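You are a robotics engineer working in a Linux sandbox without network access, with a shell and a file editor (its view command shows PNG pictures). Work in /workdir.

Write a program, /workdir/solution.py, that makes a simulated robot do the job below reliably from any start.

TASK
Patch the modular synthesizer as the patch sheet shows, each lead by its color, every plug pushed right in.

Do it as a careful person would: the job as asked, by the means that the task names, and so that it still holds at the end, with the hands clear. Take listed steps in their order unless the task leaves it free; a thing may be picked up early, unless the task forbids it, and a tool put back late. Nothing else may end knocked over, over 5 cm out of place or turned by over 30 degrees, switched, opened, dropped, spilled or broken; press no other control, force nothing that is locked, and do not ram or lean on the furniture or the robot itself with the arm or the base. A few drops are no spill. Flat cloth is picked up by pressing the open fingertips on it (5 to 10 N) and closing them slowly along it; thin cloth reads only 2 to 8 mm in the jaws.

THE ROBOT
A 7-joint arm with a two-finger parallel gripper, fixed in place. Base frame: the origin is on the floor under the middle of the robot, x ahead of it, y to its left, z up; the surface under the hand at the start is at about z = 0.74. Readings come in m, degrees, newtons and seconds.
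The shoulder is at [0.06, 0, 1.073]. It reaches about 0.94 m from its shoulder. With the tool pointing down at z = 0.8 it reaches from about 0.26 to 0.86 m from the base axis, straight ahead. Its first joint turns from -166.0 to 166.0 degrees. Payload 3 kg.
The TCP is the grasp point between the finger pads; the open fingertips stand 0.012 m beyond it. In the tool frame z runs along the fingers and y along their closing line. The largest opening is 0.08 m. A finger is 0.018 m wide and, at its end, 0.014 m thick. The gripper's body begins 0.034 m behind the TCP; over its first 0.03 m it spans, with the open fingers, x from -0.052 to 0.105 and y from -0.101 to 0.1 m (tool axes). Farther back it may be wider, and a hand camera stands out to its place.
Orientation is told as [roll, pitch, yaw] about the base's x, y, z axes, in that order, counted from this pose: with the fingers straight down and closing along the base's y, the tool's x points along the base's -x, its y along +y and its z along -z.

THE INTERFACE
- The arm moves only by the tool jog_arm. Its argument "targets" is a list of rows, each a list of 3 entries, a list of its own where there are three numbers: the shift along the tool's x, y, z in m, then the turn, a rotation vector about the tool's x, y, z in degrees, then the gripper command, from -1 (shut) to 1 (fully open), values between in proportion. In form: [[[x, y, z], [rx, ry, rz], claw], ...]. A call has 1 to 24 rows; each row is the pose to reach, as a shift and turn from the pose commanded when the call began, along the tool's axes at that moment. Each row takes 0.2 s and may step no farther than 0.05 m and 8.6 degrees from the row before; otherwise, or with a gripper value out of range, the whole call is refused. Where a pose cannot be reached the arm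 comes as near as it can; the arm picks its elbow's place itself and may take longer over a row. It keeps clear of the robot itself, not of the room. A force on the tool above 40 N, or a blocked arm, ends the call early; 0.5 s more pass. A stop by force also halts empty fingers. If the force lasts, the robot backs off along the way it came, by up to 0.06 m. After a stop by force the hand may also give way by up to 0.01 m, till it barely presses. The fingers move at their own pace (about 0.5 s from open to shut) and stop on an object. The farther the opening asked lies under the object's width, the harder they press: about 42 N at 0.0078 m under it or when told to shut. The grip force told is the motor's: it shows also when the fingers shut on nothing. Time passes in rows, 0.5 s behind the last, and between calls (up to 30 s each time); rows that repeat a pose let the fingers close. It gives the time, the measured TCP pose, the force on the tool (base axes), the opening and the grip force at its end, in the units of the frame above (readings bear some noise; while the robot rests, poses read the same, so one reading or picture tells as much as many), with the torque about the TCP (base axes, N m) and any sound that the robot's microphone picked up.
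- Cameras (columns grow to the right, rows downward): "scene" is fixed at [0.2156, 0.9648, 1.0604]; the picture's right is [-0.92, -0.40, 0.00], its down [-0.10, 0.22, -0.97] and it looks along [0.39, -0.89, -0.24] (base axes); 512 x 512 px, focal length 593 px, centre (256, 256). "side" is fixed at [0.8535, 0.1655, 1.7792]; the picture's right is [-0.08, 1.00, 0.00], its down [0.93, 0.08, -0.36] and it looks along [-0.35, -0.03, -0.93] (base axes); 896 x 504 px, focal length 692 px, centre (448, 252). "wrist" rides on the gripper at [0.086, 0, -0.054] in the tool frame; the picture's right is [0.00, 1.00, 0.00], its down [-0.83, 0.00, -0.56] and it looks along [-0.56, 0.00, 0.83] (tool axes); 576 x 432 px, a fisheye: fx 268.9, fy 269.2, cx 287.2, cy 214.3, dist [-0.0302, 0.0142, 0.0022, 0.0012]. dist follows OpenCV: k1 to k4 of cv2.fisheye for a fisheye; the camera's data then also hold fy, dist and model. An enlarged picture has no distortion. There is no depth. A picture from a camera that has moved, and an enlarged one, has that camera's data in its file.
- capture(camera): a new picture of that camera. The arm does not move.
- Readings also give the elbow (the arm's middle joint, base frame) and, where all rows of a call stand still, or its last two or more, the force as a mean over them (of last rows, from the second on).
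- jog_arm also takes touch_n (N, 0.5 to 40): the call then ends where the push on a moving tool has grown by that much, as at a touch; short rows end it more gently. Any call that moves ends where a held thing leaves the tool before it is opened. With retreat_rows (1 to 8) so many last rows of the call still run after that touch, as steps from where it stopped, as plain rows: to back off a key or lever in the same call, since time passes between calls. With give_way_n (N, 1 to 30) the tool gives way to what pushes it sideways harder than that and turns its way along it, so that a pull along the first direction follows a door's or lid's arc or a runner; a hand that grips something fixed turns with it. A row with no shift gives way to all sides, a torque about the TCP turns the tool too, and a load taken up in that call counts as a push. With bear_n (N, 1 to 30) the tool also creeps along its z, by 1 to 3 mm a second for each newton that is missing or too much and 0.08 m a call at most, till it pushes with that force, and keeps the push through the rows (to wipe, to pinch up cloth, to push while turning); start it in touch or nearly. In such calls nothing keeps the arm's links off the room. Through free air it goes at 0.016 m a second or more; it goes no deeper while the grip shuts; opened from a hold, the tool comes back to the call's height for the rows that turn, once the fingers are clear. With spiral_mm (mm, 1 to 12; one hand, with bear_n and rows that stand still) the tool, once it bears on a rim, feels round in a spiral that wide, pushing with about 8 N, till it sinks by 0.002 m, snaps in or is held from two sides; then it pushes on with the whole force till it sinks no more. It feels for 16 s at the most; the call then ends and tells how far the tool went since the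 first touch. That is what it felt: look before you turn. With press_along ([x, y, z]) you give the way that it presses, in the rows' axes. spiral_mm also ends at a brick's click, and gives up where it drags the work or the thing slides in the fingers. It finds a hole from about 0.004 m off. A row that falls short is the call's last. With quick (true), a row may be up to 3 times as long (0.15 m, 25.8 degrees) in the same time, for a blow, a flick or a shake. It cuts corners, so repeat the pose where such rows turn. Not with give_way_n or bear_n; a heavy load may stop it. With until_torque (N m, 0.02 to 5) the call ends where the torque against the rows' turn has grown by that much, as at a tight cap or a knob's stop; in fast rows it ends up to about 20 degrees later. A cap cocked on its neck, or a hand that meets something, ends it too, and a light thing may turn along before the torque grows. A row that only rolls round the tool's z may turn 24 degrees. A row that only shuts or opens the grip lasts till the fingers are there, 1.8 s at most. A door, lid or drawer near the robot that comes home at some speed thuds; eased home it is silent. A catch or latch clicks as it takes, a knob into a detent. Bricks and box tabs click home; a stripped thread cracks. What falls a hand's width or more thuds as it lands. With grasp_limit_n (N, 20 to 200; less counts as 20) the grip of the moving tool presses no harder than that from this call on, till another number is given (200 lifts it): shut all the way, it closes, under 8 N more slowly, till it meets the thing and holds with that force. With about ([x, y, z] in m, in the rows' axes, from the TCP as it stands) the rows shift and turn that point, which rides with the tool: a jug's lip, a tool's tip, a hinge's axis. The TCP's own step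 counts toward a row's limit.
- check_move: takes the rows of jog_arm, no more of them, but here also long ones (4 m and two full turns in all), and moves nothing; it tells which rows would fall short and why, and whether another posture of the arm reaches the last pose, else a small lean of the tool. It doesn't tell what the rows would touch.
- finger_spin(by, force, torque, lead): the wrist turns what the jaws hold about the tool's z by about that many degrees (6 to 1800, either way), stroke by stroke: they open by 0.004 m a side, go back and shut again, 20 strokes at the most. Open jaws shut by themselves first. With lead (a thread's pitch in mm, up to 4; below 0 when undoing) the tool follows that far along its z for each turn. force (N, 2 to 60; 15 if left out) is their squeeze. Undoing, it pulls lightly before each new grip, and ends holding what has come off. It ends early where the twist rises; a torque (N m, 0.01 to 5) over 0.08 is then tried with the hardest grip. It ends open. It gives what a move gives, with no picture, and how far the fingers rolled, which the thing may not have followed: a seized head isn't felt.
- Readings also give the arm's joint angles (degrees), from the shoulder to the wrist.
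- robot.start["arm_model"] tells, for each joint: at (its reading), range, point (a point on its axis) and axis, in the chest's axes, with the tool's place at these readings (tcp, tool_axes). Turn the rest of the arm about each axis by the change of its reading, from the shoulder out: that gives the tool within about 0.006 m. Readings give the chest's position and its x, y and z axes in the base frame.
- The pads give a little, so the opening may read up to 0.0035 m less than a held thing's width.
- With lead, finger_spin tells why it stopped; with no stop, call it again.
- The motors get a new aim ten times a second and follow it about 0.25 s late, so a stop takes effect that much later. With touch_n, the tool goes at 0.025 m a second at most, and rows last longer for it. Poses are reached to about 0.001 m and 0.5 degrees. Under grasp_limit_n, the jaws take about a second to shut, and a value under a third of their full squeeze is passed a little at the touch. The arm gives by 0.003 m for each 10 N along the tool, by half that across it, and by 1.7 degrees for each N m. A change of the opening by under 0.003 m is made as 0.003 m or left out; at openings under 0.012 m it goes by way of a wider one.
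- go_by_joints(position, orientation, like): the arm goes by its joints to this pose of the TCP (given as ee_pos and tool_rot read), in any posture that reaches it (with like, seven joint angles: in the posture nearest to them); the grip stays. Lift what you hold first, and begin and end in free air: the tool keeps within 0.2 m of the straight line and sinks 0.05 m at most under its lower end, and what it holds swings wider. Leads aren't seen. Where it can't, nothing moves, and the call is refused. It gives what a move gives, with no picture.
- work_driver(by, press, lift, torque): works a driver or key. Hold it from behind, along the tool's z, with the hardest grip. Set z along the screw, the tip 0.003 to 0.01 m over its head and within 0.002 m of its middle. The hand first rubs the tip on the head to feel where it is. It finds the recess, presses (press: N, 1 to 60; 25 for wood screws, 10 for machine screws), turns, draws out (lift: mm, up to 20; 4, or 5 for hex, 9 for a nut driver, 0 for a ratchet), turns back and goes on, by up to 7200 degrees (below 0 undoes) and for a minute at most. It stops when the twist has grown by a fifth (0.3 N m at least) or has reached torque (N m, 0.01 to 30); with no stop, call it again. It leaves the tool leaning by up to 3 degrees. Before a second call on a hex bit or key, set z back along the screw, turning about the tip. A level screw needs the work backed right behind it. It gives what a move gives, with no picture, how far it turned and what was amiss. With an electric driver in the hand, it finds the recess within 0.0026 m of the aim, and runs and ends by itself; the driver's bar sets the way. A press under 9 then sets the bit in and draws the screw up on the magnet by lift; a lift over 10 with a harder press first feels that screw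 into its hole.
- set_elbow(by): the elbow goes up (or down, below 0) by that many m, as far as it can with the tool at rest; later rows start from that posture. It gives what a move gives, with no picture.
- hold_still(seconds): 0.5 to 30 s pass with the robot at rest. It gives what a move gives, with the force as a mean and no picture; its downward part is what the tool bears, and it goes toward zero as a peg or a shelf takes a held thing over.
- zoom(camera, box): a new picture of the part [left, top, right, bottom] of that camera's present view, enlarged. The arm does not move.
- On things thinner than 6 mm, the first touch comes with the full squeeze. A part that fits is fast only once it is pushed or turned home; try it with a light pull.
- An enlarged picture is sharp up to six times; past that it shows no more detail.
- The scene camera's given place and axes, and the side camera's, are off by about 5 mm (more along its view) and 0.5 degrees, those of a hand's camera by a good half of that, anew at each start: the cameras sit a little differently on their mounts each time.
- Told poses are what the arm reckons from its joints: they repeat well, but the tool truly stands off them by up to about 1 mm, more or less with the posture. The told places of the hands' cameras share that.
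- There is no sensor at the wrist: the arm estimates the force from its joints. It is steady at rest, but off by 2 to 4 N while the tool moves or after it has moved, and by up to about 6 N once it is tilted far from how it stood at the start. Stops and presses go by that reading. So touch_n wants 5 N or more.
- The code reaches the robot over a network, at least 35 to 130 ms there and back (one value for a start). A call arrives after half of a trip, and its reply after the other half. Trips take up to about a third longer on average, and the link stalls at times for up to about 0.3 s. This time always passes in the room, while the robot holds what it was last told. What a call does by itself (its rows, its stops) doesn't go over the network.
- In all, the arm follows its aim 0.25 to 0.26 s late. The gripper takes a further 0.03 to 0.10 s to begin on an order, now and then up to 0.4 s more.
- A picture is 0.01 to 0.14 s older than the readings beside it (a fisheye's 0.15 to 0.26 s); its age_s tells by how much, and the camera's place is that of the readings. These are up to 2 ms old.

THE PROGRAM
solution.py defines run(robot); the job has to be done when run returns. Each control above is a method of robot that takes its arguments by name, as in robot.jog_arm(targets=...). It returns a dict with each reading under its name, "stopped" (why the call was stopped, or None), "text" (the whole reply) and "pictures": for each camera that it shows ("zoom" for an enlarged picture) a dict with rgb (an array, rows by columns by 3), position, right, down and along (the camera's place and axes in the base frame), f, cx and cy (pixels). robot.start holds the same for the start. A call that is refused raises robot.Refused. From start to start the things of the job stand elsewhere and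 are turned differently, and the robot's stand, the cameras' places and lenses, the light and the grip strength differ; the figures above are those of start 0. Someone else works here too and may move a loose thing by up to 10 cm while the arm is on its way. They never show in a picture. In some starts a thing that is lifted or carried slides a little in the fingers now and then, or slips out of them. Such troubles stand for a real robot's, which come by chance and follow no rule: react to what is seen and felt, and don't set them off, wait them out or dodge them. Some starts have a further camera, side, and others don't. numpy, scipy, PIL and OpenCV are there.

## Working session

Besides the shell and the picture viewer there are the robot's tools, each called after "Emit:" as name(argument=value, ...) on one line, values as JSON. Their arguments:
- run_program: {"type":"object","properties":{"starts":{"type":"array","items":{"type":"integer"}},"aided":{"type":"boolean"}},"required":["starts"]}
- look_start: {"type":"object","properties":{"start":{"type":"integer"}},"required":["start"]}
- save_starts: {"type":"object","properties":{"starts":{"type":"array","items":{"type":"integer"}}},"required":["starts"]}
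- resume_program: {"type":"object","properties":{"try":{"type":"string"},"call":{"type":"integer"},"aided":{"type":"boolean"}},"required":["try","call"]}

Start 0 reads:
t: 0.0
ee_pos: [0.378, 0.0272, 1.0662]
tool_rot: [0.0, -0.1, 0.0]
wrist_force: [0.0, 0.0, 0.0]
torque: [0.0, 0.0, 0.0]
opening: 0.0799
grip_force: 0.1
joint angles: [15.5, -42.9, -9.8, 157.4, -7.4, 65.1, 11.4]
elbow: [-0.0859, -0.055, 1.3599]
chest position: [-0.0, 0.0001, 1.0729]
chest axes: [[1.0, -0.0002, 0.0], [0.0002, 1.0, 0.0], [0.0, 0.0, 1.0]]
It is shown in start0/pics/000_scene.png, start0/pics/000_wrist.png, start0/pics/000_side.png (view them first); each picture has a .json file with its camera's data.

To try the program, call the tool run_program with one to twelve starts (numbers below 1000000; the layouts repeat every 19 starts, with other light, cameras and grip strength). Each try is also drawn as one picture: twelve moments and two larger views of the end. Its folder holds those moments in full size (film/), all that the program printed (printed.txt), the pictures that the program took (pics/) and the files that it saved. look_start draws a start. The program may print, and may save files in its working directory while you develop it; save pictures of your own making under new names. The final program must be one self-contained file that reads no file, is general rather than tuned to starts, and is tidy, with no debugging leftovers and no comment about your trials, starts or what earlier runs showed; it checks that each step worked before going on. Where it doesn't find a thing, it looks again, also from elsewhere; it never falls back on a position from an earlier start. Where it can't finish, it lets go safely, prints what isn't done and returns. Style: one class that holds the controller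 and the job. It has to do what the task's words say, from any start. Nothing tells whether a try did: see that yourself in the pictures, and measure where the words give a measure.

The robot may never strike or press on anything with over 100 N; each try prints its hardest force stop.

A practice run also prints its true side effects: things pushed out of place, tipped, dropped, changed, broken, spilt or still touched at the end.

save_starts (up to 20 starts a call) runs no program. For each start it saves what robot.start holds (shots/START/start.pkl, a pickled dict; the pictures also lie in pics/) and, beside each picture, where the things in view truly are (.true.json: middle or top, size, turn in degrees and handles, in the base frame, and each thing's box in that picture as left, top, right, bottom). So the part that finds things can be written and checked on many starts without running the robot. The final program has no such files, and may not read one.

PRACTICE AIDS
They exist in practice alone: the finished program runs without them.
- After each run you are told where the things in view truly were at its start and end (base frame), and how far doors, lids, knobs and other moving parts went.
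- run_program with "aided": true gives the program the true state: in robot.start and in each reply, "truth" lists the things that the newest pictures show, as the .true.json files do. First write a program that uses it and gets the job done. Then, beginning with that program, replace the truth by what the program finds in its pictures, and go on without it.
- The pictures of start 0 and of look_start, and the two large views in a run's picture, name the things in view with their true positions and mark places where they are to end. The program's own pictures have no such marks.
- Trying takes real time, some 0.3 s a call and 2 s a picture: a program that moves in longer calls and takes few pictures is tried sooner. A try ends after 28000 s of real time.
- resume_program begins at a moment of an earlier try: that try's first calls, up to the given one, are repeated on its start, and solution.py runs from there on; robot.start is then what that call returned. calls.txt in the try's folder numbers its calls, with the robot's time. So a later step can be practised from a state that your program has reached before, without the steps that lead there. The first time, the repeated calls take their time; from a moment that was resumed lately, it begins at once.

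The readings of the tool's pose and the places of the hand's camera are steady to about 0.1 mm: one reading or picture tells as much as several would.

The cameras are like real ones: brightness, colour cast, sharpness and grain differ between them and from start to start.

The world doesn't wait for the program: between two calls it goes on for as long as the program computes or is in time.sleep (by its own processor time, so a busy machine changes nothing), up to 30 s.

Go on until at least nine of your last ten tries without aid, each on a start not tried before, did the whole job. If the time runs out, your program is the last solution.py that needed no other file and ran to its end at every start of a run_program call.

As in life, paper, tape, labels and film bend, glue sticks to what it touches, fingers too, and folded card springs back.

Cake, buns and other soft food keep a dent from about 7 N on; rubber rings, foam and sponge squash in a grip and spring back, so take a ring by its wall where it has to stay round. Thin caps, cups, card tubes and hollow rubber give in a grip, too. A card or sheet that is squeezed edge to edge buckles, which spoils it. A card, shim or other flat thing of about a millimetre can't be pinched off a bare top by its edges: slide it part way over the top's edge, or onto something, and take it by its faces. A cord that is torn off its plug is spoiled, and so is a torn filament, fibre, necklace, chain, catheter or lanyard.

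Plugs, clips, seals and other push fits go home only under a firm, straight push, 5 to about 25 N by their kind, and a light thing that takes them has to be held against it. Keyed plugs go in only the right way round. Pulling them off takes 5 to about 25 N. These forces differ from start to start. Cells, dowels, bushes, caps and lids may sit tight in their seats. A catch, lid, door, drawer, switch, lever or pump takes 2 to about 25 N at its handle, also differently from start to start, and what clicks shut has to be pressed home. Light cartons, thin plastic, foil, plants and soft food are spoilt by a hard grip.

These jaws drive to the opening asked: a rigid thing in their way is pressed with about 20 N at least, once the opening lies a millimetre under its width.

```bash
cd /workdir; ls -laR . | head -50; cat start0/pics/*.json; nproc; free -g; python3 -c "import cv2, scipy, numpy; print(cv2.__version__, scipy.__version__, numpy.__version__)"
```

```text
.:
total 16
drwxr-xr-x  4 agent agent 4096 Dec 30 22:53 .
drwxr-xr-x 22 root  root  4096 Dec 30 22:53 ..
drwxr-xr-x  2 agent agent 4096 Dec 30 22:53 pics
drwxr-xr-x  3 agent agent 4096 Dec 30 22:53 start0

./pics:
total 8
drwxr-xr-x 2 agent agent 4096 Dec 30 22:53 .
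drwxr-xr-x 4 agent agent 4096 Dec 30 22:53 ..

./start0:
total 12
drwxr-xr-x 3 agent agent 4096 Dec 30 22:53 .
drwxr-xr-x 4 agent agent 4096 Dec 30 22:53 ..
drwxr-xr-x 2 agent agent 4096 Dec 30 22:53 pics

./start0/pics:
total 1172
drwxr-xr-x 2 agent agent   4096 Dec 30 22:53 .
drwxr-xr-x 3 agent agent   4096 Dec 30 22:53 ..
-rw-r--r-- 1 agent agent    195 Jan  1  1970 000_scene.json
-rw-r--r-- 1 agent agent 341589 Jan  1  1970 000_scene.png
-rw-r--r-- 1 agent agent    197 Jan  1  1970 000_side.json
-rw-r--r-- 1 agent agent 529381 Jan  1  1970 000_side.png
-rw-r--r-- 1 agent agent    269 Jan  1  1970 000_wrist.json
-rw-r--r-- 1 agent agent 301242 Jan  1  1970 000_wrist.png
{"position": [0.2156, 0.9648, 1.0604], "right": [-0.9178, -0.397, 0.0], "down": [-0.0971, 0.2244, -0.9697], "along": [0.385, -0.89, -0.2445], "f": 593.1, "cx": 256.0, "cy": 256.0, "age_s": 0.063}{"position": [0.8535, 0.1655, 1.7792], "right": [-0.0812, 0.9967, 0.0], "down": [0.9317, 0.0759, -0.3552], "along": [-0.354, -0.0288, -0.9348], "f": 692.4, "cx": 448.0, "cy": 252.0, "age_s": 0.081}{"position": [0.2911, 0.0271, 1.1203], "right": [0.0005, 1.0, -0.0009], "down": [0.8263, 0.0, 0.5633], "along": [0.5633, -0.0009, -0.8263], "f": 268.9, "cx": 287.2, "cy": 214.3, "fy": 269.2, "dist": [-0.0302, 0.0142, 0.0022, 0.0012], "model": "fisheye", "age_s": 0.169}2
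               total        used        free      shared  buff/cache   available
Mem:               3           0           3           0           0           3
Swap:              0           0           0
4.12.0 1.16.1 2.3.5
```

View /workdir/start0/pics/000_scene.png

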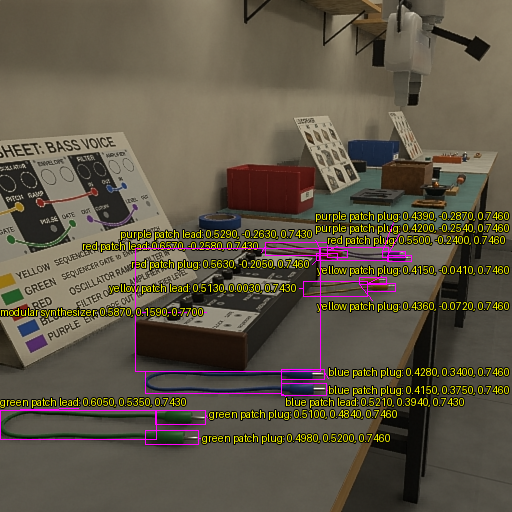

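View /workdir/start0/pics/000_wrist.png

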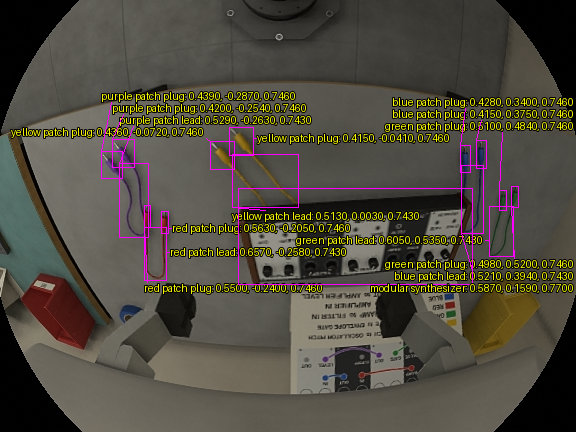

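View /workdir/start0/pics/000_side.png

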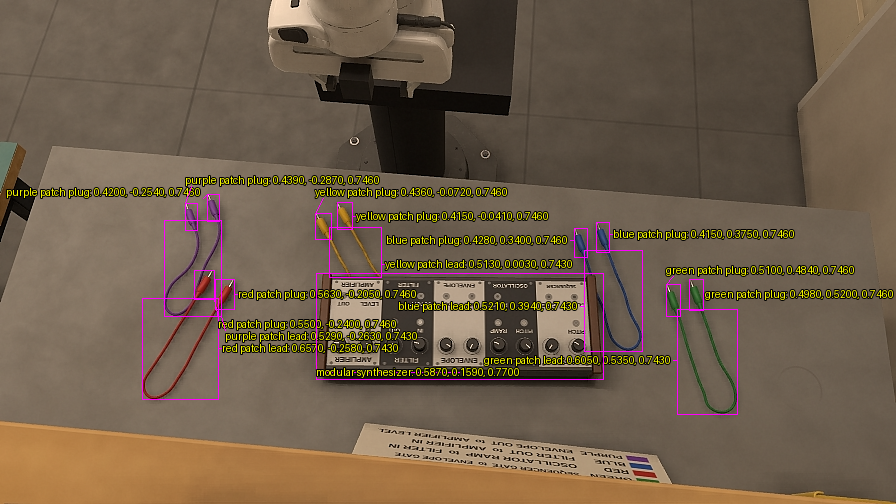

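Emit:
save_starts(starts=[0,1,2,3,4,5,6,7,8,9,10,11,12,13,14,15,16,17,18])

```text
shots/0: start.pkl, pics/000_scene.true.json, pics/000_wrist.true.json, pics/000_side.true.json
shots/1: start.pkl, pics/000_scene.true.json, pics/000_wrist.true.json, pics/000_side.true.json
shots/2: start.pkl, pics/000_scene.true.json, pics/000_wrist.true.json, pics/000_side.true.json
shots/3: start.pkl, pics/000_scene.true.json, pics/000_wrist.true.json, pics/000_side.true.json
shots/4: start.pkl, pics/000_scene.true.json, pics/000_wrist.true.json, pics/000_side.true.json
shots/5: start.pkl, pics/000_scene.true.json, pics/000_wrist.true.json, pics/000_side.true.json
shots/6: start.pkl, pics/000_scene.true.json, pics/000_wrist.true.json, pics/000_side.true.json
shots/7: start.pkl, pics/000_scene.true.json, pics/000_wrist.true.json, pics/000_side.true.json
shots/8: start.pkl, pics/000_scene.true.json, pics/000_wrist.true.json, pics/000_side.true.json
shots/9: start.pkl, pics/000_scene.true.json, pics/000_wrist.true.json, pics/000_side.true.json
shots/10: start.pkl, pics/000_scene.true.json, pics/000_wrist.true.json, pics/000_side.true.json
shots/11: start.pkl, pics/000_scene.true.json, pics/000_wrist.true.json, pics/000_side.true.json
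shots/12: start.pkl, pics/000_scene.true.json, pics/000_wrist.true.json, pics/000_side.true.json
shots/13: start.pkl, pics/000_scene.true.json, pics/000_wrist.true.json, pics/000_side.true.json
shots/14: start.pkl, pics/000_scene.true.json, pics/000_wrist.true.json, pics/000_side.true.json
shots/15: start.pkl, pics/000_scene.true.json, pics/000_wrist.true.json, pics/000_side.true.json
shots/16: start.pkl, pics/000_scene.true.json, pics/000_wrist.true.json, pics/000_side.true.json
shots/17: start.pkl, pics/000_scene.true.json, pics/000_wrist.true.json, pics/000_side.true.json
shots/18: start.pkl, pics/000_scene.true.json, pics/000_wrist.true.json, pics/000_side.true.json
```

```bash
cd /workdir; ls -la shots/0 shots/0/pics; cat shots/0/pics/000_side.true.json; python3 -c "
import pickle
d=pickle.load(open('shots/0/start.pkl','rb'))
for k,v in d.items():
    if k=='pictures':
        for kk,vv in v.items(): print(kk,{a:(b if a!='rgb' else b.shape) for a,b in vv.items()})
    else: print(k,repr(v))
"
```

```text
shots/0:
total 2836
drwxr-xr-x  3 agent agent    4096 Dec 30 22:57 .
drwxr-xr-x 21 agent agent    4096 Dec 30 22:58 ..
drwxr-xr-x  2 agent agent    4096 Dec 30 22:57 pics
-rw-r--r--  1 agent agent 2890816 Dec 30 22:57 start.pkl

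shots/0/pics:
total 1148
drwxr-xr-x 2 agent agent   4096 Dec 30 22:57 .
drwxr-xr-x 3 agent agent   4096 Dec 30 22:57 ..
-rw-r--r-- 1 agent agent    195 Jan  1  1970 000_scene.json
-rw-r--r-- 1 agent agent 326469 Jan  1  1970 000_scene.png
-rw-r--r-- 1 agent agent   3056 Jan  1  1970 000_scene.true.json
-rw-r--r-- 1 agent agent    197 Jan  1  1970 000_side.json
-rw-r--r-- 1 agent agent 525708 Jan  1  1970 000_side.png
-rw-r--r-- 1 agent agent   3058 Jan  1  1970 000_side.true.json
-rw-r--r-- 1 agent agent    269 Jan  1  1970 000_wrist.json
-rw-r--r-- 1 agent agent 285758 Jan  1  1970 000_wrist.png
-rw-r--r-- 1 agent agent   3058 Jan  1  1970 000_wrist.true.json
{"time_s": 0.0, "things": [{"name": "yellow patch lead", "centre": [0.513, 0.003, 0.743], "corners": [[0.577, 0.034, 0.742], [0.557, 0.055, 0.742], [0.434, -0.028, 0.746], [0.455, -0.059, 0.746]], "top_z": 0.746, "box": [329, 227, 381, 277]}, {"name": "yellow patch plug", "centre": [0.415, -0.041, 0.746], "size": [0.012, 0.012, 0.051], "yaw": -56.0, "tilt": 90, "foot_top_z": [0.74, 0.752], "box": [337, 202, 352, 229]}, {"name": "yellow patch plug", "centre": [0.436, -0.072, 0.746], "size": [0.012, 0.012, 0.051], "yaw": -56.0, "tilt": 90, "foot_top_z": [0.74, 0.752], "box": [315, 213, 331, 239]}, {"name": "green patch lead", "centre": [0.605, 0.535, 0.743], "corners": [[0.672, 0.539, 0.742], [0.662, 0.572, 0.742], [0.521, 0.528, 0.746], [0.532, 0.491, 0.746]], "top_z": 0.746, "box": [677, 309, 737, 414]}, {"name": "green patch plug", "centre": [0.498, 0.52, 0.746], "size": [0.012, 0.012, 0.051], "yaw": -72.0, "tilt": 90, "foot_top_z": [0.74, 0.752], "box": [689, 279, 703, 310]}, {"name": "green patch plug", "centre": [0.51, 0.484, 0.746], "size": [0.012, 0.012, 0.051], "yaw": -72.0, "tilt": 90, "foot_top_z": [0.74,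 0.752], "box": [666, 284, 680, 316]}, {"name": "red patch lead", "centre": [0.657, -0.258, 0.743], "corners": [[0.727, -0.271, 0.742], [0.585, -0.212, 0.746], [0.572, -0.248, 0.746], [0.717, -0.296, 0.742]], "top_z": 0.746, "box": [142, 298, 218, 399]}, {"name": "red patch plug", "centre": [0.563, -0.205, 0.746], "size": [0.012, 0.012, 0.051], "yaw": -109.0, "tilt": 90, "foot_top_z": [0.74, 0.752], "box": [215, 279, 234, 309]}, {"name": "red patch plug", "centre": [0.55, -0.24, 0.746], "size": [0.012, 0.012, 0.051], "yaw": -109.0, "tilt": 90, "foot_top_z": [0.74, 0.752], "box": [194, 270, 214, 299]}, {"name": "blue patch lead", "centre": [0.521, 0.394, 0.743], "corners": [[0.593, 0.408, 0.742], [0.582, 0.433, 0.742], [0.437, 0.383, 0.746], [0.45, 0.348, 0.746]], "top_z": 0.746, "box": [584, 250, 642, 351]}, {"name": "blue patch plug", "centre": [0.415, 0.375, 0.746], "size": [0.012, 0.012, 0.051], "yaw": -70.0, "tilt": 90, "foot_top_z": [0.74, 0.752], "box": [596, 222, 609, 252]}, {"name": "blue patch plug", "centre": [0.428, 0.34, 0.746], "size": [0.012, 0.012, 0.051], "yaw": -70.0, "tilt": 90, "foot_top_z": [0.74, 0.752], "box": [574, 228, 587, 257]}, {"name": "purple patch lead", "centre": [0.529, -0.263, 0.743], "corners": [[0.598, -0.266, 0.742], [0.441, -0.242, 0.746], [0.46, -0.275, 0.746], [0.593, -0.292, 0.742]], "top_z": 0.746, "box": [164, 220, 221, 316]}, {"name": "purple patch plug", "centre": [0.42, -0.254, 0.746], "size": [0.012, 0.012, 0.051], "yaw": -60.0, "tilt": 90, "foot_top_z": [0.74, 0.752], "box": [207, 194, 219, 221]}, {"name": "purple patch plug", "centre": [0.439, -0.287, 0.746], "size": [0.012, 0.012, 0.051], "yaw": -60.0, "tilt": 90, "foot_top_z": [0.74, 0.752], "box": [185, 203, 197, 230]}, {"name": "modular synthesizer", "centre": [0.587, 0.159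, 0.77], "size": [0.41, 0.148, 0.06], "yaw": -85.0, "tilt": 0, "foot_top_z": [0.74, 0.801], "box": [316, 273, 603, 379]}]}stopped None
text 't: 0.0\nee_pos: [0.378, 0.0272, 1.0662]\ntool_rot: [0.0, -0.1, 0.0]\nwrist_force: [0.0, 0.0, 0.0]\ntorque: [0.0, 0.0, 0.0]\nopening: 0.0799\ngrip_force: 0.1\njoint angles: [15.5, -42.9, -9.8, 157.4, -7.4, 65.1, 11.4]\nelbow: [-0.0859, -0.055, 1.3599]\nchest position: [-0.0, 0.0001, 1.0729]\nchest axes: [[1.0, -0.0002, 0.0], [0.0002, 1.0, 0.0], [0.0, 0.0, 1.0]]'
t 0.0
ee_pos [0.378, 0.0272, 1.0662]
tool_rot [0.0, -0.1, 0.0]
wrist_force [0.0, 0.0, 0.0]
torque [0.0, 0.0, 0.0]
opening 0.0799
grip_force 0.1
joint angles [15.5, -42.9, -9.8, 157.4, -7.4, 65.1, 11.4]
elbow [-0.0859, -0.055, 1.3599]
chest position [-0.0, 0.0001, 1.0729]
chest axes [[1.0, -0.0002, 0.0], [0.0002, 1.0, 0.0], [0.0, 0.0, 1.0]]
scene {'position': array([0.2156, 0.9648, 1.0604]), 'right': array([-0.9178, -0.397 ,  0.    ]), 'down': array([-0.0971,  0.2244, -0.9697]), 'along': array([ 0.385 , -0.89  , -0.2445]), 'f': 593.1, 'cx': 256.0, 'cy': 256.0, 'age_s': 0.063, 'rgb': (512, 512, 3)}
wrist {'position': array([0.2911, 0.0271, 1.1203]), 'right': array([ 5.e-04,  1.e+00, -9.e-04]), 'down': array([0.8263, 0.    , 0.5633]), 'along': array([ 0.5633, -0.0009, -0.8263]), 'f': 268.9, 'cx': 287.2, 'cy': 214.3, 'fy': 269.2, 'dist': array([-0.0302,  0.0142,  0.0022,  0.0012]), 'model': 'fisheye', 'age_s': 0.169, 'rgb': (432, 576, 3)}
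side {'position': array([0.8535, 0.1655, 1.7792]), 'right': array([-0.0812,  0.9967,  0.    ]), 'down': array([ 0.9317,  0.0759, -0.3552]), 'along': array([-0.354 , -0.0288, -0.9348]), 'f': 692.4, 'cx': 448.0, 'cy': 252.0, 'age_s': 0.081, 'rgb': (504, 896, 3)}
arm_model {'at': [15.51, -42.87, -9.84, 157.44, -7.4, 65.13, 11.36], 'range': [[-164.0, 164.0], [-99.0, 99.0], [-164.0, 164.0], [6.0, 174.0], [-164.0, 164.0], [-33.0, 179.0], [-209.0, 119.0]], 'point': [[0.06, 0.0, 0.0], [0.06, 0.0, 0.0], [-0.1472, -0.0575, 0.2316], [-0.086, -0.0551, 0.2869], [0.2915, 0.01, 0.2], [0.2915, 0.01, 0.2], [0.3779, 0.0273, 0.0931]], 'axis': [[0.0, 0.0, 1.0], [-0.2673, 0.9636, 0.0], [-0.6556, -0.1819, 0.7329], [-0.1427, 0.9829, 0.1163], [0.8899, 0.1789, -0.4196], [-0.1974, 0.9803, -0.0007], [0.0011, -0.0004, -1.0]], 'slides': [False, False, False, False, False, False, False], 'tcp': [0.378, 0.0272, -0.0069], 'tool_axes': [[-1.0, -0.0003, -0.0011], [-0.0003, 1.0, -0.0004], [0.0011, -0.0004, -1.0]]}
```

```bash
cd /workdir; mkdir -p view; python3 -c "
from PIL import Image
import numpy as np
for cam,n in (('side',3),('scene',4),('wrist',4)):
    ims=[Image.open(f'shots/{i}/pics/000_{cam}.png').convert('RGB') for i in range(19)]
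    w,h=ims[0].size
    per = 6 if cam=='side' else 12
    n = 2 if cam=='side' else 4
    for p in range(0,19,per):
        sub=ims[p:p+per]
        M=Image.new('RGB',(w*n,h*((len(sub)+n-1)//n)))
        for i,im in enumerate(sub): M.paste(im,((i%n)*w,(i//n)*h))
        M.save(f'view/{cam}_{p}.png')
"; ls view
```

```text
scene_0.png
scene_12.png
side_0.png
side_12.png
side_18.png
side_6.png
wrist_0.png
wrist_12.png
```

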